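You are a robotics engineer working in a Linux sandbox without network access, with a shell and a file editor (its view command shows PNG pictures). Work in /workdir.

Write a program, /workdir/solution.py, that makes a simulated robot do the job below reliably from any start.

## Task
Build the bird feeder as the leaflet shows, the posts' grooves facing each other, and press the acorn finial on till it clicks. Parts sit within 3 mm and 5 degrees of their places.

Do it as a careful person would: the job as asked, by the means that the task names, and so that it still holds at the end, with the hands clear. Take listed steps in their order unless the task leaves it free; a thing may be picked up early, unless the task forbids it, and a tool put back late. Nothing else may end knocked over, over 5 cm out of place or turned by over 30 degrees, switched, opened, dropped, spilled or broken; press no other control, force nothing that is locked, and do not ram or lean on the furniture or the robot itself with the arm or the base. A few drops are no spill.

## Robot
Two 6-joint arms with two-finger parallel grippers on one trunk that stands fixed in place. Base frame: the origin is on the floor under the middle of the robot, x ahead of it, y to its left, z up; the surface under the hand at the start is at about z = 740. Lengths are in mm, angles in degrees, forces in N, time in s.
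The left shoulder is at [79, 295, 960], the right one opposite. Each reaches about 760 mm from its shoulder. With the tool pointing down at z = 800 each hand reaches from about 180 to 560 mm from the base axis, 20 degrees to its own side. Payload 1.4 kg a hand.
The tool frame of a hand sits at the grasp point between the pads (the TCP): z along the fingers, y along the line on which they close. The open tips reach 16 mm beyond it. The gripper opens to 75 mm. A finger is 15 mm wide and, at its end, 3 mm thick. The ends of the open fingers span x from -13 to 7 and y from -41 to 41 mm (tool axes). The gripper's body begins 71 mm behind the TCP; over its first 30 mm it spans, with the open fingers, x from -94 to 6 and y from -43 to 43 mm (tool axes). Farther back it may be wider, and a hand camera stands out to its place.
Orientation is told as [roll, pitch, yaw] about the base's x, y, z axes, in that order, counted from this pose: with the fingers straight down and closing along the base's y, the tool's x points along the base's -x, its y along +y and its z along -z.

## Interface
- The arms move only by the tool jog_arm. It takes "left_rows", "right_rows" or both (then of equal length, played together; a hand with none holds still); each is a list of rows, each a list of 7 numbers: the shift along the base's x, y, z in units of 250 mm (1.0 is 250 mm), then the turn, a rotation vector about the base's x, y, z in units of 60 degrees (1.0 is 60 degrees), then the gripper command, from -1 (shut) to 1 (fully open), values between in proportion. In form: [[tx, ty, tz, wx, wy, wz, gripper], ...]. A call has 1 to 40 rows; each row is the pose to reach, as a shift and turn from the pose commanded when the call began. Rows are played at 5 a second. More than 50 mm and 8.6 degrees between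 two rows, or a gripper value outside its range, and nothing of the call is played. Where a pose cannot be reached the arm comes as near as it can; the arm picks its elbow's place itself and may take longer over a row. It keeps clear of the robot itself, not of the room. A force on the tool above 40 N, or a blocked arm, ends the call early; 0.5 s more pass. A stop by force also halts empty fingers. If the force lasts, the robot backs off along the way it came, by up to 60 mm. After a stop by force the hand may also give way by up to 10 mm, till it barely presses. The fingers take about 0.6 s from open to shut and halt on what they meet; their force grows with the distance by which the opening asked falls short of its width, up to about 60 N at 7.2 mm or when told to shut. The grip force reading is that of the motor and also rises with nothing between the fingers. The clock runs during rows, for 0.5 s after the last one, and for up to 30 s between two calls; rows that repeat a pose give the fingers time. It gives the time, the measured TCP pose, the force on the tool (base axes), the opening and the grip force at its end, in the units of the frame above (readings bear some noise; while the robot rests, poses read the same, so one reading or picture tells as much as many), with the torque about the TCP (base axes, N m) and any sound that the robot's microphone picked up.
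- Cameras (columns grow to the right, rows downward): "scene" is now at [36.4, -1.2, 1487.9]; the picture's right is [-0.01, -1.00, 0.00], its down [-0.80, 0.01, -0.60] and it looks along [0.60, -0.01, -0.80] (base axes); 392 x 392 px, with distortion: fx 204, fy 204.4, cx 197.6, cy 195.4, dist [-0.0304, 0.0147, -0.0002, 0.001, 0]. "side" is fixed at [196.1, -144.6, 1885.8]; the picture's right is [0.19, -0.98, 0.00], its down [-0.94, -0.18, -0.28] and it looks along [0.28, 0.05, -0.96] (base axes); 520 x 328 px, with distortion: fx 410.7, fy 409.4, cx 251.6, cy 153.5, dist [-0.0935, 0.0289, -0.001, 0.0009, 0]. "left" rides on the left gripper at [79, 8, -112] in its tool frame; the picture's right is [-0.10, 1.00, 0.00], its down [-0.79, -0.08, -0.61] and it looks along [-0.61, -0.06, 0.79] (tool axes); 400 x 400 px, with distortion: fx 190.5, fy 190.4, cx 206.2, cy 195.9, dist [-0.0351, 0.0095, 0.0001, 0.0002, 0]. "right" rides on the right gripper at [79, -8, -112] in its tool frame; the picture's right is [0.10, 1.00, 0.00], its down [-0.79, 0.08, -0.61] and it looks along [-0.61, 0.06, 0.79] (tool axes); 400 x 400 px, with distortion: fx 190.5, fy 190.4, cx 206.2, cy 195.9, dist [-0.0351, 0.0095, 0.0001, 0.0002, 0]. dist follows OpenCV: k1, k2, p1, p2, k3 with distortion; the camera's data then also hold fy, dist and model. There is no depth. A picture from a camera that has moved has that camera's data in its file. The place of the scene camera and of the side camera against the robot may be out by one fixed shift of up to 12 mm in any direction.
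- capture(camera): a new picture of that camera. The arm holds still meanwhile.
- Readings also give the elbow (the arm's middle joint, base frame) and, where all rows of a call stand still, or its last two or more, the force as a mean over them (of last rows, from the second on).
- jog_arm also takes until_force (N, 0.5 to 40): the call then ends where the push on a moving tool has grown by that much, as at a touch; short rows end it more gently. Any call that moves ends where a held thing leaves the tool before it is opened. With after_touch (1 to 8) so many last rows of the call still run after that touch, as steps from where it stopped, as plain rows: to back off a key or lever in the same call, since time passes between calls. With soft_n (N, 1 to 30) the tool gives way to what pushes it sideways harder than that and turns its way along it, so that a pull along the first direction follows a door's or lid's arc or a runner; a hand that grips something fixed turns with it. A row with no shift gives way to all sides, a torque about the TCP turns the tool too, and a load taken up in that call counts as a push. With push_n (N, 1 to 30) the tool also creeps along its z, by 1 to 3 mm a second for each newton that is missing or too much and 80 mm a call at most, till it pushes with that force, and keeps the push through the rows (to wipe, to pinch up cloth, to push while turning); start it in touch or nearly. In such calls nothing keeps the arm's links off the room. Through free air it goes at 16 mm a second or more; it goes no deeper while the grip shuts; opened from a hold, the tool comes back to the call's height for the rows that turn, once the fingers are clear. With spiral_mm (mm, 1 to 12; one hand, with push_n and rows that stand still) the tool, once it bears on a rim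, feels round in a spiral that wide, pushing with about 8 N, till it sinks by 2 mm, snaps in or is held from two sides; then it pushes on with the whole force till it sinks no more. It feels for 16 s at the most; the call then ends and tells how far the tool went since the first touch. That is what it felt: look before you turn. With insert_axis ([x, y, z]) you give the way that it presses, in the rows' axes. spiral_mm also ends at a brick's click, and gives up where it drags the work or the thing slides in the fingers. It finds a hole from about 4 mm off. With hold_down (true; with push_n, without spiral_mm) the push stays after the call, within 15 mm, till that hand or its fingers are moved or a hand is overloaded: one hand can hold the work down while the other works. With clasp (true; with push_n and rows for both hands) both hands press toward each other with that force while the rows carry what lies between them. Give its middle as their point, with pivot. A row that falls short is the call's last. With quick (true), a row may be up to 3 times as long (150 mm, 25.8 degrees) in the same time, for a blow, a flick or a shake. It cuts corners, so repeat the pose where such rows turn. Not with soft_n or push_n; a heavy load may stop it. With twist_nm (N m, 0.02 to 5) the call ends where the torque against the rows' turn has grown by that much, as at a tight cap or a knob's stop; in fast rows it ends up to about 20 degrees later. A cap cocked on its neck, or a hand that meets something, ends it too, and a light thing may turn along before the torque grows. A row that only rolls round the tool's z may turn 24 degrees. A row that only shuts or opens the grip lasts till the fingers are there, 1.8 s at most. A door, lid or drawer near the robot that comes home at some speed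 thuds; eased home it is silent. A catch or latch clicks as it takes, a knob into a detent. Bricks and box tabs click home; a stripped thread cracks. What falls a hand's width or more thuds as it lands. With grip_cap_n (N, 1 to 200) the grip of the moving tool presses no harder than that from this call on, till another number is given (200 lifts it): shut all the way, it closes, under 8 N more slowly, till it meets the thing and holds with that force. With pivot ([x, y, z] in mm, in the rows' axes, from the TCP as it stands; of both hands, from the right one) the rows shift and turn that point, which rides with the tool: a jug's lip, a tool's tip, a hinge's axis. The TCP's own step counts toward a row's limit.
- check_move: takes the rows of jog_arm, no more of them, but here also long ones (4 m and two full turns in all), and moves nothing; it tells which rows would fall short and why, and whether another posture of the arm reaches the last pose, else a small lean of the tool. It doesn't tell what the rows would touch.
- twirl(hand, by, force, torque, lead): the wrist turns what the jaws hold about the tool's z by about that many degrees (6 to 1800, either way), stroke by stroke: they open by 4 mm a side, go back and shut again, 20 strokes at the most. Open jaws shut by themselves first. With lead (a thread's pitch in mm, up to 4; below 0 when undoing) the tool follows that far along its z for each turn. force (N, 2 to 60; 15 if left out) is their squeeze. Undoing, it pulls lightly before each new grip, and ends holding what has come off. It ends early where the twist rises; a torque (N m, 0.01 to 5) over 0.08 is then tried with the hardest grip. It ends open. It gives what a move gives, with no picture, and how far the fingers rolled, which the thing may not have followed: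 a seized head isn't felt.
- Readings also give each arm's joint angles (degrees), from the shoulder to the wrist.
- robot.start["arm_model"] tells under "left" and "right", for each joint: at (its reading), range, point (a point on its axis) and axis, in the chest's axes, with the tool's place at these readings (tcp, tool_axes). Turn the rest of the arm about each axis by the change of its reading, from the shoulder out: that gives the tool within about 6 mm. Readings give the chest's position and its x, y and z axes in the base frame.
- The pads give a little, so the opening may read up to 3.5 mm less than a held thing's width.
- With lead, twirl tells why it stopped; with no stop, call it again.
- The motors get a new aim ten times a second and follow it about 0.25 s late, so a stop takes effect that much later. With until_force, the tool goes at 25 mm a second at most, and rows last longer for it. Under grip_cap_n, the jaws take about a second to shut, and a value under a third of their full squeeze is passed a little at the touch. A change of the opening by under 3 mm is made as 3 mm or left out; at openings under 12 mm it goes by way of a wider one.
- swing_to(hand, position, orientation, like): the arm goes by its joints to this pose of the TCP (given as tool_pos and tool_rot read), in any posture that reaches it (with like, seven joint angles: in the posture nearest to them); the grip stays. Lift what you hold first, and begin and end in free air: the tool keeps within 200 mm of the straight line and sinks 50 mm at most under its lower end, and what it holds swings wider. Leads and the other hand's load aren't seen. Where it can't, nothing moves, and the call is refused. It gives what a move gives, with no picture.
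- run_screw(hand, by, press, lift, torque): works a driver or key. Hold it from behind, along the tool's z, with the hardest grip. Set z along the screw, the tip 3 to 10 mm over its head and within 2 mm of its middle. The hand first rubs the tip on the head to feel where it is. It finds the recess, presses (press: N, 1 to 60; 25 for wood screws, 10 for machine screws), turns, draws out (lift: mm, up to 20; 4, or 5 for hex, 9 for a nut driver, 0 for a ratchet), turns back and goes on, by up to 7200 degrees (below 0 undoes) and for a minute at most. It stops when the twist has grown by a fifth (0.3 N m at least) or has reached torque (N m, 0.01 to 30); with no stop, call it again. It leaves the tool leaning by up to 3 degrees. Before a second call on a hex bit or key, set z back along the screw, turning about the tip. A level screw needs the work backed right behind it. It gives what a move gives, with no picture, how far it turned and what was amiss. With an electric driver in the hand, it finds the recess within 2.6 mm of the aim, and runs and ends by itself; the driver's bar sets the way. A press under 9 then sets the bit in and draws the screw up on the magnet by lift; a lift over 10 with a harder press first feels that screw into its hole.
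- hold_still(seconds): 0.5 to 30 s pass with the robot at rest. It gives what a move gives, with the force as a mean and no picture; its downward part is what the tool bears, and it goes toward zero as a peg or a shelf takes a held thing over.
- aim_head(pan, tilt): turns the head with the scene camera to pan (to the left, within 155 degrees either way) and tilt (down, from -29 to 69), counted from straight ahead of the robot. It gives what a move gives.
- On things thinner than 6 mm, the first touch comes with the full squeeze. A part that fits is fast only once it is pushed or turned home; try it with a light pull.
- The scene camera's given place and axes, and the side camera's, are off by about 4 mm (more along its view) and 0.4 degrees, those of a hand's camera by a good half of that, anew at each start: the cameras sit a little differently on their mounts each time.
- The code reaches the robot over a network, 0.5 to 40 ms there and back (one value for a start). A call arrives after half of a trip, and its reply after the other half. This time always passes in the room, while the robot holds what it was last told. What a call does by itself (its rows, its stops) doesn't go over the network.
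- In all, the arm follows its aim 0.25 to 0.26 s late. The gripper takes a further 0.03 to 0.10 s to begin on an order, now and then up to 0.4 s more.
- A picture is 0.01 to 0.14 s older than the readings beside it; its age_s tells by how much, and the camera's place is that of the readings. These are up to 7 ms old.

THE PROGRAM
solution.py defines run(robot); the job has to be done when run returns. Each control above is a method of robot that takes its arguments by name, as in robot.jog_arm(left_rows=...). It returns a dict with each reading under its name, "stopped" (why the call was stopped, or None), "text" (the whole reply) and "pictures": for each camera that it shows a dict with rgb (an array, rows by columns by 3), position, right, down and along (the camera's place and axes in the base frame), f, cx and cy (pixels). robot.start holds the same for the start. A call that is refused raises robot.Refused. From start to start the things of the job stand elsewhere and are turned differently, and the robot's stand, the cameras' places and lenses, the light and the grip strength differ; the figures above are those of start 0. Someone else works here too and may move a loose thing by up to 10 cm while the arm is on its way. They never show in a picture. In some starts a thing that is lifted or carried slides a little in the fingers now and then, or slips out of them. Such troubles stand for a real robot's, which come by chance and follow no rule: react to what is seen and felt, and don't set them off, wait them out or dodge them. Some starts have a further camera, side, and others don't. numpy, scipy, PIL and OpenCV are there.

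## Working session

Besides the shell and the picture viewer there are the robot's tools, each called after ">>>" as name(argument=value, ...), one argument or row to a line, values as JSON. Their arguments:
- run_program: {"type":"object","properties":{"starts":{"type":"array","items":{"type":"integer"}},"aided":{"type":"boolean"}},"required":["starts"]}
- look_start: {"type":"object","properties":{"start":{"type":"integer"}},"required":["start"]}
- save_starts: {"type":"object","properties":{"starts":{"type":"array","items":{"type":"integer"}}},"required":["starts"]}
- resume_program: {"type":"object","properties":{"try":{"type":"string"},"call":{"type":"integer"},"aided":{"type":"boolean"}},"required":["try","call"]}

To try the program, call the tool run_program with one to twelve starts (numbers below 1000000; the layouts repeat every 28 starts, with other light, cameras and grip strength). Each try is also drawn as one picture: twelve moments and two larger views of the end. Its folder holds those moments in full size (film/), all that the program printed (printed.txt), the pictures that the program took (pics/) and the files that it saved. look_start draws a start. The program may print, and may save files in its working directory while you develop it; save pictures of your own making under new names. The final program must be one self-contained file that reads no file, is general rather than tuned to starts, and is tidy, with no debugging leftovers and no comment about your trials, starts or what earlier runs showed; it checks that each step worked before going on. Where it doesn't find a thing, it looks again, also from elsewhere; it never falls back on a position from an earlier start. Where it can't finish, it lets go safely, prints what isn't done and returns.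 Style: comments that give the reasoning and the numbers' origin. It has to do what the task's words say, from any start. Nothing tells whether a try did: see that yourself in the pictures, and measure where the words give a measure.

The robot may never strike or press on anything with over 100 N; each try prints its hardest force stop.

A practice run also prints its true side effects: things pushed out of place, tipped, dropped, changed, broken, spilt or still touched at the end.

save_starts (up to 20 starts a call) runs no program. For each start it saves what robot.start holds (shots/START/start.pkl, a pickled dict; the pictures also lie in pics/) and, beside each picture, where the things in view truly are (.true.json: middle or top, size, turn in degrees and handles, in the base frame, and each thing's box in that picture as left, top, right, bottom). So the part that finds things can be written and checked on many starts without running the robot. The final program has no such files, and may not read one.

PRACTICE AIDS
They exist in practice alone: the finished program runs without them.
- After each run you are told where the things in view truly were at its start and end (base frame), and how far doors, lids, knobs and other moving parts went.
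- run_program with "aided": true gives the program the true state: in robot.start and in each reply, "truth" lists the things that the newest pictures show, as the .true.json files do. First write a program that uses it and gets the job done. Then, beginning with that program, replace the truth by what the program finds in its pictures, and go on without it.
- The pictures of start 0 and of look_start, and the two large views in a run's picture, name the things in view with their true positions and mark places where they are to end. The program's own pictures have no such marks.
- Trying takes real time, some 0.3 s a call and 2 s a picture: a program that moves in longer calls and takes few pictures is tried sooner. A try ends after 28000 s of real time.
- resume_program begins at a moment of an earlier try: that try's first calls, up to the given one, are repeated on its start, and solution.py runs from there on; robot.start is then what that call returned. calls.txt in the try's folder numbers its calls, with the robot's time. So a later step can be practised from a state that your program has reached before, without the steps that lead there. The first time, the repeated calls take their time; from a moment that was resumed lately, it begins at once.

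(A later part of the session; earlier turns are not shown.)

```bash
cd /workdir && cat src/90_job.py src/85_skills.py
```

```text
# ---------------------------------------------------------------------------
# The job, in the leaflet's order.
# ---------------------------------------------------------------------------

TRIES = 7          # at one step
EASY = 1.5         # Planner.reach of a panel's seat, up to which the hand leans by less than 50 degrees
NEAREST = 380.0    # the base's corners then stay 20 mm or more from the table's near edge


class Job(Worker):
    def __init__(self, robot):
        super().__init__(robot)
        base = self.scene.base
        # In each socket the post's two grooves face the neighbouring sockets.
        self.sockets = [Seat(base, shift(i * SOCKET, j * SOCKET, FLOOR - TENON) @ turn("z", 180 + 90 * k), TENON)
                        for k, (i, j) in enumerate(CORNERS)]

    def free(self, seats, part=None):
        """The seats that no other part stands in."""
        taken = [thing.pose[:3, 3] for thing in self.scene.things if thing.seat and thing is not part]
        return [seat for seat in seats if all(np.linalg.norm(seat.pose[:3, 3] - at) > 10 for at in taken)]

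    def sides(self):
        posts = [min(self.scene.posts, key=lambda post: np.linalg.norm(post.pose[:3, 3] - socket.pose[:3, 3]))
                 for socket in self.sockets]
        return [Seat(self.scene.base, SIDES[k], POST_BODY, (posts[k], posts[(k + 1) % 4])) for k in range(4)]

    def stops(self, part):
        """Places where the part can be put down to be taken anew."""
        scene = self.scene
        if part.kind == "post":
            return [way for seat in self.free(self.sockets + scene.post_holes, part) for way in seat.turns(90)]
        if part.kind in PANELS:
            return [way for seat in self.free(self.sides(), part) for way in seat.turns(180)]
        others = scene.obstacles(without=[part], extra=[(SHAPES["feeder"], scene.base.pose)])
        room = {(x, y): others.distance(np.array([(x, y, TABLE + 10.0)]), 200.0) - part.shape.radius
                for x in range(300, 561, 40) for y in range(-440, 441, 40)}
        spots = []
        for spot in sorted(room, key=lambda spot: math.hypot(spot[0] - 400, spot[1] / 2) - 2 * min(room[spot], 90)):
            if room[spot] > 35 and len(spots) < 4 and all(math.dist(spot, other) > 110 for other in spots):
                spots.append(spot)
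        step = 30 if part.kind == "acorn" else 45 if SYMMETRY[part.kind] else 60
        lying = LYING_ACORN if part.kind == "acorn" else np.eye(4)
        return [Seat(None, shift(*spot, TABLE) @ turn("z", yaw) @ lying, 0.0) for spot in spots for yaw in range(0, 360, step)]

    def journey(self, part, goals):
        return Planner(self.scene, part, self.shunned).journey(goals, self.stops(part))

    def next_part(self):
        """The part that is to go on next, and the ways in which it may sit."""
        scene, base = self.scene, self.scene.base
        if not scene.cone.fitted:
            return scene.cone, Seat(base, shift(z=FLOOR), 12.0).turns(20)
        posts = [post for post in scene.posts if not post.fitted]
        if posts:
            # The far sockets first, while no other post is in the hand's way.
            sockets = sorted(self.free(self.sockets), key=lambda seat: -math.dist(seat.pose[:2, 3], (60, 200)))
            posts.sort(key=lambda post: math.dist(post.middle[:2], (60, 150)))
            choices = [(post, [socket]) for socket in sockets for post in posts]
            return next((choice for choice in choices if self.journey(*choice)[0] < math.inf), choices[0])
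        panels = [panel for panel in scene.panels if not panel.fitted]
        if panels:
            sides = self.sides()
            free = self.free(sides)
            panels = [panel for panel in panels if panel.kind == panels[0].kind]
            if len(free) == 3:
                free = [side for k, side in enumerate(sides) if sides[k - 2] not in free]
            costs = {(panel, side): self.journey(panel, side.turns(180))[0] for panel in panels for side in free}
            # The hardest side first, while the others can still serve as stops.
            side = max(free, key=lambda side: min(costs[panel, side] for panel in panels))
            return min(panels, key=lambda panel: costs[panel, side]), side.turns(180)
        if not scene.frame.fitted:
            return scene.frame, Seat(base, shift(z=FLOOR + POST_BODY), 11.0, scene.posts).turns(90)
        if not scene.roof.fitted:
            return scene.roof, Seat(scene.frame, shift(z=FRAME_THICK - ROOF_PLUG), ROOF_PLUG).turns(90)
        if not scene.cupola.fitted:
            return scene.cupola, Seat(scene.roof, shift(z=ROOF_BLOCK[1]), ROOF_PIN_TOP - ROOF_BLOCK[1]).turns(20)
        high = ROOF_BLOCK[1] + CUPOLA_HIGH
        return scene.acorn, Seat(scene.roof, shift(z=high), ROOF_PIN_TOP - high).turns(15)

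    def persist(self, step, *arguments):
        """Do a step; where it fails, put right what is amiss and do it again."""
        trouble = None
        for _ in range(TRIES):
            try:
                if isinstance(trouble, Missing):
                    self.recover(trouble.thing)
                return step(*arguments)
            except Trouble as new:
                trouble = new
                print("again:", trouble)
        raise trouble

    def recover(self, thing):
        scene = self.scene
        for arm in scene.arms:
            if arm.load is thing:
                thing.hang_on(None)
                arm.load = None
                arm.set_opening(arm.grip.opening)
            self.rise(arm)
        if thing.kind == "post" or thing.kind in PANELS:
            raise Trouble("lost")
        thing.seat = None
        self.relocate(thing)

    def bring(self, part, goals):
        """Carry a part to one of the goals, by way of stops if need be."""
        for _ in range(4):
            cost, legs = self.journey(part, goals)
            if cost == math.inf:
                break
            _, arm, grip, seat = legs[0]
            if arm.load is not part:
                self.pick(arm, part, grip)
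            self.seat(arm, seat)
            if seat in goals:
                return
        raise Trouble(f"no hand can bring the {part.kind} to its place")

    def strain(self, pose):
        """How hard the hardest side would be to reach with a panel, were the base at this pose."""
        planner = Planner(self.scene, self.scene.panels[0])
        grips = [grip for grip in grips_for("wall", False) if not grip.cost]
        # The hand that is far from the rack gets a panel only by way of a stop.
        arms = list(zip(self.nearest_arms(self.scene.panel_rack.middle), (0.0, 0.5)))
        return max(min((planner.reach(arm, grip, seat) or (6.0,))[0] + extra for arm, extra in arms for grip in grips)
                   for seat in (Seat(None, pose @ side, POST_BODY) for side in SIDES))

    def ease_base(self):
        """Draw the base nearer, or turn it, if one of its sides is hard to reach."""
        scene, base = self.scene, self.scene.base
        strain = self.strain(base.pose)
        if strain < EASY:
            return
        others, body = scene.obstacles(without=[base, *scene.riders(base)]), Cluster([(base.shape, np.eye(4))])
        room = others.gap(body, base.pose, 30.0) - 2
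        seats = []
        for x, y, yaw in itertools.product((0, -25, -50, -80, -120, -160), (-60, -30, 0, 30, 60), range(-45, 46, 15)):
            pose, steps = shift(x, y) @ base.pose @ turn("z", yaw), int(math.hypot(x, y, 2 * yaw) / 20) + 1
            if (x == 0 or pose[0, 3] > NEAREST) and others.gap(body, pose, 30.0) > room and all(
                    others.gap(body, blend(base.pose, pose, k / steps), 14.0) > min(room, 12) for k in range(1, steps)):
                effort = math.hypot(x, y, 2 * yaw) / 70
                seats.append(Seat(None, pose, 0.0, cost=4 * (self.strain(pose) - strain) + effort))
        planner = Planner(scene, base, self.shunned)
        _, arm, grip, seat = planner.carry(planner.origin, [seat for seat in seats if seat.cost < -0.5])
        if arm:
            self.drag(arm, base, grip, seat)

    def fetch(self, part):
        """Take a part from behind the base now, if the feeder would later bar the way to it."""
        later = Planner(self.scene, part, to_come=[(SHAPES["feeder"], self.scene.base.pose)])
        if later.carry(later.origin, [later.origin])[0] > 6:
            stops = self.stops(part)
            if self.journey(part, stops)[0] < math.inf:
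                self.bring(part, stops)

    def fit_next(self):
        part, goals = self.next_part()
        self.scene.clicked = False
        self.persist(self.bring, part, goals)
        part.fitted = True

    def build(self):
        scene = self.scene
        if not scene.base.found:
            self.persist(self.survey)
        if not scene.cone.fitted:
            self.fit_next()
        if not any(post.fitted for post in scene.posts):
            self.persist(self.ease_base)
            if not self.examine(scene.acorn, attitudes("acorn")):
                self.relocate(scene.acorn)
            for part in (scene.acorn, scene.cupola, scene.frame):
                self.persist(self.fetch, part)
        while not scene.acorn.fitted:
            self.fit_next()
        self.persist(self.press, scene.acorn)
        for arm in scene.arms:
            self.park(arm)


# ---------------------------------------------------------------------------
# Skills: find things, pick a part up, seat it, press it, drag the base.
# ---------------------------------------------------------------------------

SLIDE = np.array([4.0, 0.2, 4.0, 0.4, 5.0, 0.4])   # how a part may have slid between the pads, in the tool's axes
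BUMP = ON_TABLE * 5                                # how a touch may have moved a thing on the table
MISFIT = (2.0, 2.0, 5.0, 3.0, 3.0, 3.0)            # how a part may sit that has not gone home
MOVED = 140.0                                      # someone may move a thing by 100 mm


class Worker:
    def __init__(self, robot):
        self.robot, self.scene = robot, Scene(robot)
        self.shunned = []   # the (arm, grip) of each pick that failed

    def other(self, arm):
        return self.scene.arms[arm is self.scene.left]

    def park(self, arm):
        """Beside the table, where the arm hides nothing from the head."""
        read = joint_angles(arm.side, shift(210, 510 * arm.side, 1010) @ turn("z", 55 * arm.side) @ TOOL_DOWN)
        if np.abs(read - arm.read).max() > 6:
            arm.travel(read)

    def rise(self, arm):
        """Straight up, as the way to the side may no longer be free."""
        for up in (110, 70, 40):
            if arm.pose[2, 3] < TABLE + 280 - up and arm.solve(shift(z=up) @ arm.pose) is not None:
                arm.line(shift(z=up) @ arm.pose, 25)
                break

    def nearest_arms(self, point):
        return sorted(self.scene.arms, key=lambda arm: (arm.load is not None, -arm.side * point[1]))

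    def view_of(self, arm, point, probes, distance, **options):
        """A picture of a place, taken by this hand; None if it can't get there."""
        scene = self.scene
        self.park(self.other(arm))
        read = scene.vantage(arm, point, distance, probes, **options)
        if read is None:
            return None
        arm.travel(read)
        return scene.look(arm)

    def close_views(self, thing, distance=220, arms=None, margin=35.0):
        """Pictures of a thing, each from another side."""
        directions = []
        for arm in 2 * list(arms or self.nearest_arms(thing.middle)):
            view = self.view_of(arm, thing.middle, carry(thing.pose, thing.shape.corners), distance, margin=margin,
                                unlike=directions, hidden=[thing, *self.scene.riders(thing)])
            if view:
                directions.append(arm.pose[:3, :3] @ SIGHT_LINE)
                yield view

    def wide_views(self, centre):
        """Pictures to search in: the head's, then the hands' from over a place, and from all over the table."""
        scene = self.scene
        for arm in scene.arms:
            self.park(arm)
        yield scene.look()
        spots = [(x, y, TABLE) for y in (0, -300, 300) for x in (380, 620)]
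        for spot in np.array(spots if centre is None else [centre, *spots]):
            for arm in self.nearest_arms(spot):
                view = self.view_of(arm, spot, spot + square(60, 15), 340, margin=70.0)
                if view:
                    yield view

    def survey(self):
        scene = self.scene
        view = next(self.wide_views(None))
        for thing in scene.loose:
            scene.find(view, thing)
        # Large things first and from high up: the hands are not yet where they seem to be.
        for arm, things in ((scene.right, (scene.frame, scene.base)), (scene.left, (scene.panel_rack, scene.base))):
            for thing in things:
                for view in itertools.islice(self.close_views(thing, 330, [arm], 60.0), int(thing.found)):
                    scene.study(view)
        for thing in scene.loose:
            if not thing.found and thing is not scene.leaflet:
                self.relocate(thing)

    def relocate(self, thing):
        """Search for a thing on the table, and make sure of it from close by."""
        scene = self.scene
        centre, ways = thing.middle if thing.found else None, attitudes(thing.kind)
        if thing.found and scene.riders(thing):
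            ways = [turn("z", heading(thing.pose) + yaw) for yaw in (0, 10, -10, 20, -20, 30, -30, 40, -40)]
        for view in self.wide_views(centre):
            scene.study(view, but=[thing, *scene.riders(thing)])
            found = thing.found and scene.find(view, thing, ways, centre, MOVED) or scene.find(view, thing, ways)
            if found and self.examine(thing, ways):
                return
        raise Trouble(f"the {thing.kind} is not to be found")

    def examine(self, thing, ways):
        """Find a thing anew from close by; the head sees too little of how it is turned."""
        scene = self.scene
        for view in itertools.islice(self.close_views(thing, 140 + thing.shape.radius), 2):
            scene.study(view, but=[thing, *scene.riders(thing)])
            if scene.find(view, thing, ways, thing.middle, 20):
                return True
        return False

    def regard(self, view, thing, slack):
        """Learn from a picture, and tell whether the thing is in its place (None: it does not show)."""
        scene, root = self.scene, thing.root
        if root is not thing and scene.confirm(view, root, BUMP, shift(*root.middle)) is False:
            raise Missing(root)
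        scene.study(view, but=[thing, *scene.riders(thing)])
        return scene.confirm(view, thing, slack, shift(*thing.middle))

    def grasp(self, arm, part, grip):
        """Close the fingers on a part, with two looks on the way."""
        scene = self.scene
        self.park(self.other(arm))
        arm.opening = grip.opening
        if np.linalg.norm(part.doubt(arm.tool, shift(*part.middle))[:3]) > 3:
            for view in itertools.islice(self.close_views(part, arms=[arm]), 1):
                if self.regard(view, part, BUMP) is False:
                    raise Missing(part)

        def hand(back):
            return shift(z=-1.5 * grip.low) @ part.pose @ grip.pose @ shift(z=-back)

        read = arm.solve(hand(BACK_OFF))
        if read is None:
            raise Trouble(f"the {part.kind} is out of reach")
        arm.travel(read)
        for back, within in ((18, 3.0), (0, (2.2, 2.2, 1.6 if grip.low else 2.2))):
            if self.regard(scene.look(arm), part, 0.6 * BUMP) is False:
                raise Missing(part)
            arm.settle(hand(back), grip.point, within)
        arm.set_opening(0)
        # The pads give by about 1.5 mm.
        if abs(arm.gap + 1.5 - grip.width) > min(3.5 if grip.true else 8.0, grip.width / 2):
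            self.let_go(arm, grip)
            raise Missing(part)

    def let_go(self, arm, grip):
        arm.load = None
        arm.set_opening(grip.opening)
        arm.line(arm.pose @ shift(z=-BACK_OFF))

    def pick(self, arm, part, grip):
        self.shunned.append((arm, grip))
        self.grasp(arm, part, grip)
        self.shunned.pop()
        pads, depth = arm.pose @ shift(*grip.point), part.seat.depth if part.seat else 0.0
        arm.load, arm.grip, part.seat = part, grip, None
        # The pads centre the part and square it up; along them it stays where it was.
        part.hang_on(arm.tool)
        part.loosen((0.4, 2.0, 0.4, 2.0, 0.7, 2.0), pads)
        if grip.true:
            part.pin(arm.tool, arm.pose @ inverse(grip.pose), (FREE, 0.3, FREE, 0.6, FREE, 0.6), pads)
        arm.line(shift(z=depth + HOVER) @ arm.pose, 8)

    def watch(self, arm, seat, view):
        """Learn from a picture of the held part and its seat. Tells whether both were seen."""
        scene, part = self.scene, arm.load
        root = seat.parent and seat.parent.root
        there = not root or scene.confirm(view, root, BUMP, shift(*root.middle))
        if there is False:
            raise Missing(root)
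        scene.study(view, but=[part])
        pads = arm.pose @ shift(*arm.grip.point)
        return bool(there and (scene.confirm(view, part, SLIDE, pads) or scene.confirm(view, part, 2.5 * SLIDE, pads)))

    def second_look(self, arm, seat):
        """Let the other hand look at part and seat from the side."""
        scene, other, part = self.scene, self.other(arm), arm.load
        probes = np.vstack([carry(part.pose, part.shape.corners), carry(seat.pose, part.shape.corners)])
        unlike = [(arm.pose[:3, :3] @ SIGHT_LINE)]
        for _ in range(2):
            read = scene.vantage(other, part.pose[:3, 3], 240, probes, unlike, [part], 45)
            if read is None:
                break
            other.travel(read)
            if self.watch(arm, seat, scene.look(other)):
                break
            unlike.append(other.pose[:3, :3] @ SIGHT_LINE)

    def seat(self, arm, seat):
        scene, part, fitting = self.scene, arm.load, Fitting(arm, seat)
        self.park(self.other(arm))
        read = arm.solve(fitting.tool(HOVER))
        if read is None:
            raise Trouble(f"the {part.kind}'s place is out of reach")
        arm.travel(read)
        seen = self.watch(arm, seat, scene.look(arm))
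        for attempt in range(12 if seat.depth else 0):
            if attempt % 3 == 0:
                if attempt:
                    arm.line(fitting.tool(HOVER))
                # A hand sees a panel that it holds only edge on, and would miss that it has slid.
                if attempt or not seen or part.kind in PANELS or part.doubt(seat.parent, part.pose)[:3].max() > 1.2:
                    self.second_look(arm, seat)
                arm.settle(fitting.tool(14), part.local[:3, 3], 3.5)
                self.watch(arm, seat, scene.look(arm))
            if fitting.enter(scene.rng.normal(0, min(attempt // 2, 3) * 0.4, 2)):
                break
        else:
            if seat.depth:
                arm.line(fitting.tool(HOVER))
                raise Trouble(f"the {part.kind} does not go in")
        if not fitting.lower():
            arm.line(fitting.tool(HOVER), 8)
            raise Trouble(f"the {part.kind} does not go home")
        part.seat = seat if seat.depth else None
        part.put(seat.parent, seat.local, PLAY[part.kind] if seat.depth else 0.6 * BUMP)
        self.let_go(arm, arm.grip)
        self.verify(arm, part)

    def verify(self, arm, part):
        """See that a part that was let go is still there."""
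        scene, other = self.scene, self.other(arm)
        views = (scene.look(eyes) for eyes in ([other] if part.kind in PANELS else [arm]))
        for view in itertools.chain(views, itertools.islice(self.close_views(part, arms=[arm]), 2)):
            if self.regard(view, part, MISFIT):
                return
        raise Missing(part)

    def press(self, part):
        """Take the standing part anew, as steeply as an arm can, and push it down till it clicks."""
        scene = self.scene
        if scene.clicked:
            return
        planner = Planner(scene, part, self.shunned)
        _, arm, grip, _ = planner.carry(planner.origin, [planner.origin])
        if arm is None:
            raise Trouble(f"no hand can press the {part.kind}")
        self.shunned.append((arm, grip))
        self.grasp(arm, part, grip)
        pose = arm.pose
        # Such catches take 25 N at most, and the joints' friction eats a few more.
        for force in (12, 20, 27, 33):
            arm.stroke([(pose, -force * UP, 6), (pose, -force * UP, 3)], grip.point)
            arm.stroke([(pose, NO_FORCE, 3)], grip.point)
            if scene.clicked:
                break
        self.let_go(arm, grip)
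        if not scene.clicked:
            raise Trouble(f"the {part.kind} does not click")

    def drag(self, arm, thing, grip, seat):
        """Slide a thing over the table, against about 2 N of friction."""
        self.grasp(arm, thing, grip)
        start, held = thing.pose, inverse(thing.pose) @ arm.pose
        way = (seat.pose - start)[:3, 3]
        for _ in range(3):
            pull, rows = 1.5 * way / max(np.linalg.norm(way), 15), int(np.linalg.norm(way) / 6) + 8
            arm.stroke([(seat.pose @ held, pull, rows), (seat.pose @ held, NO_FORCE, 2)], grip.point)
            way = (seat.pose - arm.pose @ inverse(held))[:3, 3] * (1, 1, 0)
            if np.linalg.norm(way) < 10:
                break
        end = arm.pose @ inverse(held)
        thing.put(None, shift(*end[:2, 3], TABLE) @ turn("z", heading(end)), BUMP)
        self.let_go(arm, grip)
        self.verify(arm, thing)
```

```bash
cd /workdir && cat src/70_plan.py src/80_fitting.py
```

```text
# ---------------------------------------------------------------------------
# Planning: which hand takes a part how, and by way of which places.
# ---------------------------------------------------------------------------

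FINGER_ROOM = 18.0   # the open fingers are this much wider than the part
BACK_OFF = 45.0      # along the fingers, before a grip and after it
HOVER = 24.0         # over the mouth of a seat: clear of the posts' pins, with 10 mm to spare


class Grip:
    """The tool's pose in a part's frame. The pads bear on a point that lies depth mm past the TCP."""

    def __init__(self, pose, depth, width, cost=0.0):
        self.pose, self.point, self.width, self.cost = pose, np.array([0.0, 0.0, depth]), width, cost
        self.opening = min(width + FINGER_ROOM, FULL_OPENING)
        self.true = True    # the part lies so truly between the pads that it can be led into a seat
        self.low = False    # the fingertips all but touch what the part stands on

    def as_held(self, part):
        grip = copy.copy(self)
        grip.pose = inverse(part.local)
        return grip


def grip_at(point, azimuth, tilt, depth, width, cost=0.0):
    return Grip(shift(*point) @ turn("z", azimuth) @ turn("y", -tilt) @ TOOL_DOWN @ shift(z=-depth), depth, width, cost)


def low_grip(aside, floor, azimuth, tilt, width):
    """A grip with the fingertips (4 mm past the point, 7 to the side) 2.5 mm over a floor.

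    A leaning finger bears with the corner of its tip only, so that corner is brought to the part's middle.
    """
    cosine, sine = math.cos(tilt * RAD), abs(math.sin(tilt * RAD))
    point = carry(turn("z", azimuth), (5 * sine ** 2, aside, floor + 2.5 + 4 * cosine + 7 * sine))
    grip = grip_at(point, azimuth, tilt, 12, width)
    grip.low = True
    return grip


def lying_acorn_grip(azimuth, tilt):
    """Square across its head the acorn is held truly; askew or end to end, well enough to be laid elsewhere."""
    corners = carry(turn("z", -azimuth) @ LYING_ACORN, SHAPES["acorn"].corners)
    near, far = corners[:, 1].min(), corners[:, 1].max()
    touched = [corners[np.abs(corners[:, 1] - side) < 0.9, 0].mean() for side in (near, far)]
    x, y, _ = carry(turn("z", azimuth), (np.mean(touched), (near + far) / 2, 0))
    grip = grip_at((x, y, 12), azimuth, tilt, 9.5, far - near, 0.5 * (azimuth % 180 > 0) + (azimuth % 90 > 0))
    grip.pose, grip.true, grip.low = inverse(LYING_ACORN) @ grip.pose, azimuth % 180 == 0, True
    return grip


@functools.lru_cache(maxsize=None)
def grips_for(kind, lying):
    square_on, all_round, tilts = range(0, 360, 90), range(0, 360, 20), range(-20, 76, 5)
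    if kind == "post":
        grips = [grip_at((0, 0, 94), a, t, 4, 24) for a in square_on for t in tilts]
        grips += [grip_at((0, 0, 80), a, t, 7, 24, 1.0) for a in square_on for t in range(50, 111, 10)]
    elif kind in PANELS:
        grips = [grip_at((x * math.cos(a * RAD), 0, PANEL_HIGH - 12), a, t, 5, 4, abs(x) / 40)
                 for a in (0, 180) for t in tilts for x in (0, -18, 18)]
    elif kind == "frame":
        grips = [low_grip(y, 0, a, t, 25) for a in square_on for y in (50.5, -50.5) for t in tilts]
    elif kind == "base":
        grips = [low_grip(y, FLOOR, a, t, 8) for a in square_on for y in (86, -86) for t in tilts]
    elif kind == "roof":
        grips = [grip_at((0, 0, 58), a, t, depth, 38, (depth - 6) / 10)
                 for a in square_on for t in tilts for depth in (6, 9)]
    elif kind == "acorn":
        grips = [lying_acorn_grip(a, t) for a in range(0, 360, 15) for t in range(-35, 56, 5)] if lying else [
            grip_at((0, 0, 21), a, t, 6, 24) for a in range(0, 360, 15) for t in range(-10, 61, 5)]
    else:
        grips = [low_grip(0, 0, a, t, 2 * SHAPES[kind].corners[:, 0].max()) for a in all_round for t in range(-10, 51, 10)]
    part = Cluster([(SHAPES[kind], np.eye(4))])
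    return [grip for grip in grips if part.gap(bare_hand(round(grip.width + 4)), grip.pose, 2.0) > 0.9]


class Seat:
    """A place for a part. It goes in from above by depth mm; guides are the posts whose tops lead it."""

    def __init__(self, parent, local, depth, guides=(), cost=0.0):
        self.parent, self.local, self.depth, self.guides, self.cost = parent, local, depth, guides, cost

    def turns(self, step):
        return [Seat(self.parent, self.local @ turn("z", yaw), self.depth, self.guides, self.cost)
                for yaw in range(0, 360, step)]

    @property
    def pose(self):
        pose = self.local if self.parent is None else self.parent.pose @ self.local
        if not self.guides:
            return pose
        tops = carry(inverse(pose), [carry(post.pose, (0, 0, TENON + POST_BODY)) for post in self.guides])[:, :2]
        meant = (tops / SOCKET).round() * SOCKET
        angle = (meant[:, 0] * tops[:, 1] - meant[:, 1] * tops[:, 0]).sum() / (meant ** 2).sum() / RAD
        return pose @ shift(*(tops - meant).mean(0)) @ turn("z", angle)


class Planner:
    """Cheapest series of carries that brings a part from its present seat to one of the goals."""

    def __init__(self, scene, part, shunned=(), to_come=()):
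        self.scene, self.part, self.shunned = scene, part, shunned
        self.obstacles = scene.obstacles(without=[part], extra=to_come)
        self.reaches, self.rooms = {}, {}
        self.held = [(arm, arm.grip.as_held(part)) for arm in scene.arms if arm.load is part]
        self.origin = None if self.held else Seat(None, part.pose, part.seat.depth if part.seat else 0.0)

    def reach(self, arm, grip, seat):
        """Cost of the postures at one end of a carry, with their readings; None if any is out of reach."""
        key = arm, grip, seat
        if key not in self.reaches:
            pose = seat.pose @ grip.pose
            self.reaches[key], reads = None, []
            for way in (pose, shift(z=seat.depth + HOVER) @ pose, pose @ shift(z=-BACK_OFF)):
                reads.append(arm.solve(way, 2.5))
                if reads[-1] is None:
                    return None
            room = min(joint_room(read) for read in reads)
            lean = angle_between(pose[:3, 2], -UP)
            self.reaches[key] = 12 / (room + 3) + (lean / 60) ** 2 + (reads[0][4] / 70) ** 2, reads
        return self.reaches[key]

    def room(self, arm, grip, seat):
        """Cost of the clearance there; inf if the hand would touch something."""
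        key = arm, grip, seat
        if key not in self.rooms:
            hand, reads = bare_hand(round(grip.opening)), self.reach(arm, grip, seat)[1]
            gap = arm.clearance(reads[0], hand, self.obstacles, 2.0)
            body = bare_hand(None)
            gaps = [arm.clearance(read, body, self.obstacles, 20.0) for read in (*reads, (reads[0] + reads[2]) / 2)]
            gaps += [arm.clearance(reads[2], hand, self.obstacles, 8.0) * 2.5]
            self.rooms[key] = math.inf if gap < 1.6 or min(gaps) < 5 else 10 / min(gaps) - 0.5
        return self.rooms[key]

    def carry(self, origin, seats):
        """The best single carry from origin (None: the part is in a hand), as (cost, arm, grip, seat)."""
        choices = []
        lying = bool(origin and origin.pose[2, 2] < 0.7)
        for arm, grip in itertools.product(self.scene.arms, grips_for(self.part.kind, lying)) if origin else self.held:
            start = self.reach(arm, grip, origin) if origin else (0.0,)
            for seat in seats if start else ():
                end = (grip.true or not seat.depth) and self.reach(arm, grip, seat)
                if end:
                    cost = start[0] + end[0] + grip.cost + seat.cost + 1.5 * self.shunned.count((arm, grip))
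                    choices.append((cost, arm, grip, seat))
        best = math.inf, None, None, None
        for cost, arm, grip, seat in sorted(choices, key=lambda choice: choice[0]):
            if cost > best[0]:
                break
            cost += self.room(arm, grip, origin) if origin else 0.0
            if cost < best[0]:
                cost += self.room(arm, grip, seat)
                if cost < best[0]:
                    best = cost, arm, grip, seat
        return best

    def journey(self, goals, stops=(), penalty=4.0):
        """Cost and list of carries, with up to two stops on the way; each stop costs the penalty."""
        origin = self.origin
        direct = self.carry(origin, goals)
        best = direct[0], [direct]
        if best[0] < penalty + 2:
            return best
        firsts = [leg for leg in (self.carry(origin, [stop]) for stop in stops) if leg[1]]
        for first in sorted(firsts, key=lambda leg: leg[0]):
            if first[0] + penalty + 1 < best[0]:
                last = self.carry(first[3], goals)
                if first[0] + penalty + last[0] < best[0]:
                    best = first[0] + penalty + last[0], [first, last]
        if best[0] == math.inf:
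            lasts = [(stop, leg) for stop, leg in ((stop, self.carry(stop, goals)) for stop in stops) if leg[1]]
            for first, (stop, last) in itertools.product(firsts, lasts):
                if first[0] + last[0] + 2 * penalty < best[0]:
                    middle = self.carry(first[3], [stop])
                    if first[0] + middle[0] + last[0] + 2 * penalty < best[0]:
                        best = first[0] + middle[0] + last[0] + 2 * penalty, [first, middle, last]
        return best


# ---------------------------------------------------------------------------
# Leading a held part into its seat.
#
# The joints stick and slip, so a part lands 1 to 3 mm from its aim, and the
# seats leave it 0.5 to 1.5 mm. But the wrist is soft (some 0.15 N per mm),
# so it is safe to aim a few mm through a wall and let that guide the part;
# and the readings tell to 0.5 mm whether it has sunk in. The forces stay
# under 1 N sideways, as about 2 N would slide the base.
# ---------------------------------------------------------------------------

SUNK = 3.0   # mm under the mouth: more than a part that stands on the rim can seem to be


class Fitting:
    def __init__(self, arm, seat):
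        self.arm, self.part, self.seat = arm, arm.load, seat

    def tool(self, height, aside=(0, 0), lean=(0, 0), corner=(0, 0), yaw=0.0):
        """The hand's pose with a corner of the part's foot so high over the mouth, leaning about that corner."""
        leaning = nudge(np.array([0, 0, 0, -lean[1], lean[0], yaw]), (*corner, 0))
        return self.seat.pose @ shift(*aside, self.seat.depth + height) @ leaning @ inverse(self.part.local)

    def height(self, corner=(0, 0)):
        return carry(inverse(self.seat.pose) @ self.part.pose, (*corner, 0))[2] - self.seat.depth

    def stroke(self, legs, corner=(0, 0)):
        """Legs are (pose, force in the seat's axes, rows). Tells whether the corner ended in the seat."""
        axes = self.seat.pose[:3, :3]
        if not self.arm.stroke([(pose, axes @ force, rows) for pose, force, rows in legs],
                               carry(self.part.local, (*corner, 0))):
            raise Trouble(f"the {self.part.kind} met something")
        return self.height(corner) < -SUNK

    def ease(self, pose):
        """How well the arm can take this pose: the higher the better, under 0 not at all."""
        arm = self.arm
        read = arm.solve(pose)
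        if read is None:
            return -1.0
        gap = arm.clearance(read, bare_hand(None), arm.scene.obstacles(arm), 25.0)
        return min(joint_room(read), gap - 4, 15.0)

    def choose(self, poses):
        """A corner whose poses the arm takes with ease; by chance, so that a retry differs."""
        ways = np.array(CORNERS)
        eases = np.array([min(map(self.ease, poses(way))) for way in ways])
        return ways[(eases * self.arm.scene.rng.uniform(0.6, 1, len(ways))).argmax()]

    def touch(self, pose_at, corner):
        """Set a corner down from straight above, till the readings show it at the mouth."""
        self.arm.settle(pose_at(5), carry(self.part.local, (*corner, 0)), (2.0, 2.0, 4.0))
        for depth in (2.0, 3.0, 5.0):
            self.stroke([(pose_at(-depth), NO_FORCE, 3)], corner)
            if self.height(corner) < 0.3:
                break

    def peck(self, aside):
        """Straight down onto a pin, whose chamfer centres the part."""
        return self.stroke([(self.tool(6, aside), NO_FORCE, 4), (self.tool(-7, aside), NO_FORCE, 5),
                            (self.tool(-7, aside), -0.5 * UP, 1)])

    def corner_first(self, aside, half, lean):
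        """Dip one corner of a square plug well inside the hole, slide it into the hole's corner, and stand it up."""
        def pose(way, height, outward, angle=lean):
            return self.tool(height, aside + way * outward, way * angle, way * half)

        way = self.choose(lambda way: [pose(way, 5, -3.5), pose(way, -3.5, 2.5)])
        self.touch(lambda height: pose(way, height, -3.5), way * half)
        push = np.array([*(0.45 * way), -0.5])
        self.stroke([(pose(way, -3, -3.5), -0.5 * UP, 1), (pose(way, -3.5, 2), push, 5),
                     (pose(way, -5, 1.5, 0), push, 6), (pose(way, -8, 1, 0), -0.7 * UP, 3)], way * half)
        return self.height(-way * half) < -SUNK

    def between_posts(self, aside):
        """Lead a panel into both grooves from the side.

        A post leans by up to 6 mm at the lightest touch, so it cannot guide a corner from above. But
        one that an edge holds aside falls upright as soon as that edge is swept past its groove.
        """
        def pose(way, height, outward, across=0.0, lean=12):
            return self.tool(height, aside + way * (outward, across), (way[0] * lean, 0), way * (PANEL_HALF, 0))

        way = self.choose(lambda way: [pose(way, 6, -6.5), pose(way, -11, 7.5, 0, 0)])
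        corner = way * (PANEL_HALF, 0)
        # The panel is 4.3 mm longer at each end than the gap; this lean keeps its other end over the pin.
        self.arm.settle(pose(way, 6, -6.5), carry(self.part.local, (*corner, 0)), (1.7, 2.5, 4.0))
        if not any(self.stroke([(pose(way, -depth, -6.5), NO_FORCE, 4)], corner) for depth in (5, 6, 8)):
            return False
        sweep = [(pose(way, -8, -2, across), NO_FORCE, rows) for across, rows in ((0, 3), (3.5, 3), (-3.5, 6), (0, 3))]
        # Pushing that post aside makes room for the other end.
        if not self.stroke([*sweep, (pose(way, -9, 7.5, 0, 10), NO_FORCE, 4), (pose(way, -11, 7.5, 0, 0), NO_FORCE, 6)], -corner):
            return False
        self.sweep(12, way * (1, 3.5))
        return True

    def sweep(self, depth, aside):
        along, across = aside
        self.stroke([(self.tool(-depth, (along, y)), NO_FORCE, rows)
                     for y, rows in ((0, 4), (across, 3), (-across, 6), (across / 2, 5), (0, 2))])

    def enter(self, aside):
        """One try at getting the part's foot into the seat, aimed so many mm aside."""
        if self.part.kind == "post":
            return self.corner_first(aside, 7, 7)
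        if self.part.kind == "roof":
            return self.corner_first(aside, 37, 2.5)
        return self.between_posts(aside) if self.part.kind in PANELS else self.peck(aside)

    def lower(self):
        """Down to the bottom of the seat with a light push, and a wiggle if it binds. Tells whether it got there."""
        home = self.tool(-self.seat.depth)
        for way in CORNERS:
            rows = int((self.height() + self.seat.depth) / 7) + 2
            self.stroke([(home, NO_FORCE, rows), (home, -1.5 * UP, 2)])
            short = self.height() + self.seat.depth
            if short < 1.8 or (self.part.kind in PANELS and short < 5):
                return True
            if self.part.kind in PANELS:
                # An edge that has missed its groove wedges 9 mm or more over the floor.
                self.stroke([(self.tool(-20), NO_FORCE, 12)])
                self.sweep(14, np.multiply(way, (1, 5)))
            else:
                self.stroke([(self.tool(-self.seat.depth, way), -3 * UP, 3), (home, -3 * UP, 2)])
        return self.height() + self.seat.depth < 4
```

```bash
cd /workdir && cat src/50_arm.py
```

```text
# ---------------------------------------------------------------------------
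# An arm: readings, clearances, paths, and moves that allow for soft joints.
# ---------------------------------------------------------------------------

ROW_UNITS = np.array([250.0] * 3 + [60.0] * 3)
FULL_OPENING = 75.0
NO_FORCE = np.zeros(3)
# Measured by small steps in free air and by leaning on the table: each joint rests this many degrees
# short of its command, more for each N m that it bears, and gives way with this stiffness (N m per radian).
LAG = np.array([0.19, 0.24, 0.10, 0.21, 0.25, 0.26])
LAG_PER_TORQUE = np.array([0.0, 0.04, 0.05, 0.10, 0.29, 0.0])
STIFFNESS = np.array([80.0, 80.0, 80.0, 10.0, 10.0, 10.0])
# What the offsets of Chain leave unexplained; it changes over some tens of degrees of joint travel.
SLOP = np.array([0.7, 0.7, 0.7, 0.2, 0.2, 0.2])
SLOP_TRAVEL = 25.0
LINK_RADIUS = 46.0
# In newtons, from the arm's sag under each.
WEIGHTS = {"post": 0.42, "wall": 0.33, "pane": 0.54, "cone": 0.25, "frame": 0.7, "roof": 2.2, "cupola": 0.2, "acorn": 0.07}
# The robot's own body, as check_move outlines it: the beam that bears the arms, their feet, the head's mast.
TRUNK = Cluster([(Shape("dark").box(84, 700, 862, 445, (84, 0)), np.eye(4))],
                [(65, y, z, LINK_RADIUS) for y in (-300, 300) for z in (860, 910, 960)]
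                + [(0, 0, z, 75) for z in range(900, 1500, 100)])


class Trouble(Exception):
    """A step did not go as planned."""


class Missing(Trouble):
    """A thing is not where it should be."""

    def __init__(self, thing):
        super().__init__(f"the {thing.kind} is not where it was")
        self.thing = thing


def read_pose(reply, name):
    return from_roll_pitch_yaw(reply[name + "_tool_pos"], reply[name + "_tool_rot"])


def hand_members(opening):
    """The hand's shapes in the tool's frame; without an opening, all but the fingers."""
    return [(GRIPPER_BODY, np.eye(4)), (HAND_CAMERA, np.eye(4))] + [
        (finger, shift(y=sign * opening / 2)) for sign, finger in FINGERS.items() if opening is not None]


def link_balls(side, q):
    points = chain(side, q)[0]
    centres = [a + (b - a) * share for a, b in zip(points[1:3], points[2:4]) for share in np.linspace(0.2, 1, 6)]
    return np.column_stack([np.array([*centres, points[4]]), np.full(13, LINK_RADIUS)])


@functools.lru_cache(maxsize=None)
def bare_hand(opening):
    return Cluster(hand_members(opening))


class Router:
    """A free path in joint space, by two random trees that grow toward each other."""

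    WEIGHT = np.array([1.0, 1.0, 0.8, 0.5, 0.4, 0.25])   # how far each joint swings the hand

    def __init__(self, arm, goal, margin):
        self.arm, self.margin, self.rng = arm, margin, arm.scene.rng
        self.moving, self.obstacles = arm.laden(), arm.scene.obstacles(arm)
        self.ends = arm.read, goal
        self.gaps = [arm.clearance(q, self.moving, self.obstacles, margin) for q in self.ends]

    def clear(self, q):
        # Near its ends a path may be as tight as they are.
        tight = [gap - 1.5 + self.margin / 44 * np.abs(q - end).max() for end, gap in zip(self.ends, self.gaps)]
        return self.arm.clearance(q, self.moving, self.obstacles, self.margin) >= min(self.margin, *tight)

    def between(self, a, b):
        return np.linspace(a, b, int(np.abs(b - a) @ self.WEIGHT / 2.5) + 2)[1:]

    def grow(self, tree, target):
        """Add a branch toward the target, as far as it is free. Tells whether it got there."""
        stem = min(tree, key=lambda node: np.abs(node[0] - target) @ self.WEIGHT)
        steps = self.between(stem[0], target)
        free = list(itertools.takewhile(self.clear, steps))
        tree.append((free[-1], stem) if free else stem)
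        return len(free) == len(steps)

    def samples(self):
        """Postures to try: straight over both ends first, then ever farther afield."""
        poses = [self.arm.pose_at(q) for q in self.ends]
        for up, k in itertools.product((40, 90, 150), (0, 1)):
            yield k, self.arm.solve(shift(z=up) @ poses[k], 1)
        for attempt in range(240):
            k = attempt % 2
            if attempt % 6 < 4:
                yield k, self.arm.solve(shift(*self.rng.normal((0, 0, 90), 60)) @ poses[k], 1)
            else:
                wander = self.rng.normal((0, -12, -5, 0, 0, 0), 8 + attempt / 5)
                along = self.ends[0] + (self.ends[1] - self.ends[0]) * self.rng.random()
                yield k, np.clip(along + wander, JOINT_LOW + 12, JOINT_HIGH - 12)

    def corners(self):
        trees = [[(q, None)] for q in self.ends]
        for k, sample in itertools.chain([(0, self.ends[0])], self.samples()):
            if sample is not None:
                self.grow(trees[k], sample)
                if self.grow(trees[1 - k], trees[k][-1][0]):
                    return self.straightened([tree[-1] for tree in trees])
        return None

    def straightened(self, tips):
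        path = []
        for node in tips:
            path.reverse()
            while node:
                path.append(node[0])
                node = node[1]
        corners, at = [], 0
        while at < len(path) - 1:
            at = next(k for k in range(len(path) - 1, at, -1)
                      if k == at + 1 or all(map(self.clear, self.between(path[at], path[k]))))
            corners.append(path[at])
        return corners


class Arm:
    def __init__(self, scene, name, side):
        self.scene, self.robot, self.name, self.side = scene, scene.robot, name, side
        start = self.robot.start
        self.aim = read_pose(start, name)
        self.chain = Chain(scene.filter, side, joint_angles(side, self.aim))
        self.tool = Node(scene.filter, self.chain, np.eye(4), SLOP)
        self.mount = inverse(self.aim) @ Picture(start["pictures"][name]).reported
        self.mount[:3, 3] = 79.3, 7.8 * side, -112.2
        self.camera = Node(scene.filter, self.tool, self.mount, [2.0, 2.0, 3.0, 0.3, 0.3, 0.3])
        self.opening = self.gap = FULL_OPENING
        self.force, self.load, self.grip, self.grey = np.zeros(3), None, None, None

    @property
    def read(self):
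        return self.chain.read

    @property
    def pose(self):
        return self.tool.pose

    def note(self, pose):
        """Take in a reading of the tool's pose."""
        motors = joint_angles(self.side, pose)
        if motors is not None and np.abs(motors - self.chain.motors).max() > 0.03:
            kept = math.exp(-np.linalg.norm(motors - self.chain.motors) / SLOP_TRAVEL - 0.01)
            self.chain.set(motors)
            self.scene.filter.redefine(self.tool.slot, kept * np.eye(STATES)[self.tool.slot])
            self.tool.local = blend(np.eye(4), self.tool.local, kept)
            self.tool.loosen(SLOP * math.sqrt(1 - kept ** 2))

    def solve(self, pose, room=0.0):
        """The readings at which the hand is truly at this pose; None if it is out of reach."""
        bias = self.chain.bias
        true = joint_angles(self.side, shift(*-bias[12:]) @ pose @ inverse(self.tool.local))
        if true is None:
            return None
        read = true - bias[:6] - bias[6:12] * own_weight_torques(self.side, true - bias[:6])
        return read if joint_room(read) >= room else None

    def pose_at(self, read):
        bias = self.chain.bias
        true = read + bias[:6] + bias[6:12] * own_weight_torques(self.side, read)
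        return shift(*bias[12:]) @ chain(self.side, true)[2] @ self.tool.local

    def body(self, read=None):
        """The hand's shapes and the links' balls, where they are or would be at these readings."""
        pose = self.pose if read is None else self.pose_at(read)
        balls = link_balls(self.side, self.read if read is None else read)
        balls[:, :3] += self.chain.bias[12:]
        return [(shape, pose @ local) for shape, local in hand_members(self.gap)], balls

    def clearance(self, read, moving, obstacles, limit):
        """Least distance of the moving cluster (in the tool's frame) and the links from all else."""
        # The robot keeps clear of itself by its readings; the room is seen through the cameras.
        as_read, balls = chain(self.side, read)[2], link_balls(self.side, read)
        gap = moving.distance(carry(inverse(as_read), balls[:3, :3]), limit, LINK_RADIUS)
        gap = TRUNK.gap(moving, as_read, gap)
        # Over the waist's axis the arm would swing round.
        gap = min(gap, (balls[-1, :2] - (60, 300 * self.side)) @ turn("z", read[0])[:2, 0] - 30)
        pose, centres = self.pose_at(read), balls[:, :3] + self.chain.bias[12:]
        gap = min(gap, (moving.skin @ pose[2, :3]).min() + pose[2, 3] - TABLE, centres[:, 2].min() - LINK_RADIUS - TABLE)
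        if len(obstacles.balls):
            apart = np.linalg.norm(centres[:, None] - obstacles.balls[:, :3], axis=2) - obstacles.balls[:, 3]
            gap = min(gap, apart.min() - LINK_RADIUS)
        return obstacles.gap(moving, pose, obstacles.distance(centres, gap, LINK_RADIUS))

    def laden(self):
        if self.load is None:
            return bare_hand(round(max(self.gap, self.opening)))
        return Cluster(hand_members(self.gap) + [(self.load.shape, self.load.local)])

    def route(self, goal):
        for margin in (22.0, 14.0, 8.0):
            corners = Router(self, goal, margin).corners()
            if corners:
                return corners
        raise Trouble(f"no free path for the {self.name} arm")

    def play(self, commands, **options):
        """Send joint commands as rows. Tells whether they ran to their end."""
        poses = [chain(self.side, np.clip(q, JOINT_LOW - 1.5, JOINT_HIGH + 1.5))[2] for q in commands]
        return self.play_poses(poses, **options)

    def play_poses(self, poses, **options):
        steps, last = [], self.aim
        for pose in poses:
            change = difference(pose, last)
            count = int(max(np.linalg.norm(change[:3]) / 48, np.linalg.norm(change[3:]) / 8.2)) + 1
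            steps += [blend(last, pose, k / count) for k in range(1, count + 1)]
            last = pose
        while steps:
            rows = []
            for pose in steps[:40]:
                change = difference(pose, self.aim)
                if np.linalg.norm(change[3:]) > 165:
                    break
                rows.append([*(change / ROW_UNITS).tolist(), float(2 * self.opening / FULL_OPENING - 1)])
            self.aim, steps = steps[len(rows) - 1], steps[len(rows):]
            reply = self.robot.jog_arm(**{self.name + "_rows": rows}, **options)
            self.scene.take(reply)
            if reply["stopped"] or "out of reach" in reply["text"]:
                # The robot then takes the pose that it has got to as its command.
                self.aim, steps = read_pose(reply, self.name), None
            if self.load and self.opening == 0 and self.gap < self.grip.width / 2 - 1:
                raise Missing(self.load)
        return steps is not None

    def follow(self, path, gives=None):
        """Go through these readings, each joint led by its lag, and by what it is to give under a force."""
        commands, last, turned, way = [], self.read, self.read, np.zeros(6)
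        for k, q in enumerate(path):
            moving = np.abs(q - last) > 0.04
            turned = np.where(moving & (np.sign(q - last) != way), last, turned)
            way, last = np.where(moving, np.sign(q - last), way), np.where(moving, q, last)
            lag = LAG + BACKLASH + LAG_PER_TORQUE * np.abs(own_weight_torques(self.side, q))
            commands.append(q + way * lag + self.sag(q) + (0 if gives is None else gives[k]))
        # The play in a joint is taken up from where it last turned round.
        self.chain.read = turned
        done = self.play(commands + commands[-1:])
        self.chain.set(self.chain.motors)
        return done

    def give(self, read, force, point):
        """Degrees by which the joints must be commanded past these readings, to exert a force at a point of the tool."""
        levers = jacobian(self.side, read, carry(chain(self.side, read)[2], point))[:3]
        return levers.T @ force / 1000 / RAD / STIFFNESS / RAD

    def sag(self, read):
        if self.load is None:
            return 0.0
        return self.give(read, WEIGHTS[self.load.kind] * UP, carry(self.load.local, self.load.shape.centre))

    def stroke(self, legs, point=(0, 0, 0)):
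        """Go through legs of (pose, force that the point is to exert there, rows)."""
        def reach(pose):
            read = self.solve(pose, -1)
            if read is None:
                raise Trouble(f"the {self.name} arm cannot reach")
            return read

        path, gives, start, pushed, offset = [], [], self.pose, np.zeros(3), shift(*point)
        for pose, force, count in legs:
            # A joint that turns by more than 3 degrees a row swings past its place.
            count = max(count, int(np.abs(reach(pose) - (path[-1] if path else self.read)).max() / 3) + 1)
            for share in np.arange(1, count + 1) / count:
                path.append(reach(blend(start @ offset, pose @ offset, share) @ inverse(offset)))
                gives.append(self.give(path[-1], pushed + (force - pushed) * share, point))
            start, pushed = pose, force
        return self.follow(path, gives)

    def travel(self, goal):
        """Go to these readings through free air."""
        for _ in range(3):
            path, last = [], self.read
            for corner in self.route(goal):
                # Rows of 7 degrees and 40 mm at most, eased at both ends so that corners are not cut.
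                swing = np.linalg.norm(jacobian(self.side, last, self.pose_at(last)[:3, 3])[:3] @ (corner - last))
                count = int(max(np.abs(corner - last).max() / 6.5, swing / 40)) + 1
                shares = np.interp(np.arange(1, count + 3), [0, 2, count, count + 2], [0, 1, count - 1, count]) / count \
                    if count > 2 else np.arange(1, count + 2) / (count + 1)
                path += [last + (corner - last) * share for share in shares]
                last = corner
            if self.follow(path):
                return
        raise Trouble(f"the {self.name} arm is held up")

    def line(self, pose, pace=12.0):
        """Move straight to a pose, by pace mm a row."""
        return self.stroke([(pose, NO_FORCE, int(math.dist(pose[:3, 3], self.pose[:3, 3]) / pace) + 2)])

    def miss(self, pose, point):
        """Shift of a point on the tool, and turn, that would bring the hand to this pose."""
        return difference(pose @ shift(*point), self.pose @ shift(*point))

    def settle(self, pose, point, within):
        """Move to a pose in free air, and again until the point is within so many mm (or mm by axis) of its place."""
        if np.linalg.norm(self.miss(pose, point)[3:]) > 35:
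            raise Trouble(f"the {self.name} hand would have to turn too far")
        for _ in range(4):
            if not self.line(pose):
                raise Trouble(f"the {self.name} hand met something")
            if np.linalg.norm(self.miss(pose, point)[:3] / within) < 1:
                break

    def set_opening(self, opening):
        """Move the fingers, with the arm at ease where it is."""
        self.opening = min(opening, FULL_OPENING)
        self.follow([self.read] * 4)
```

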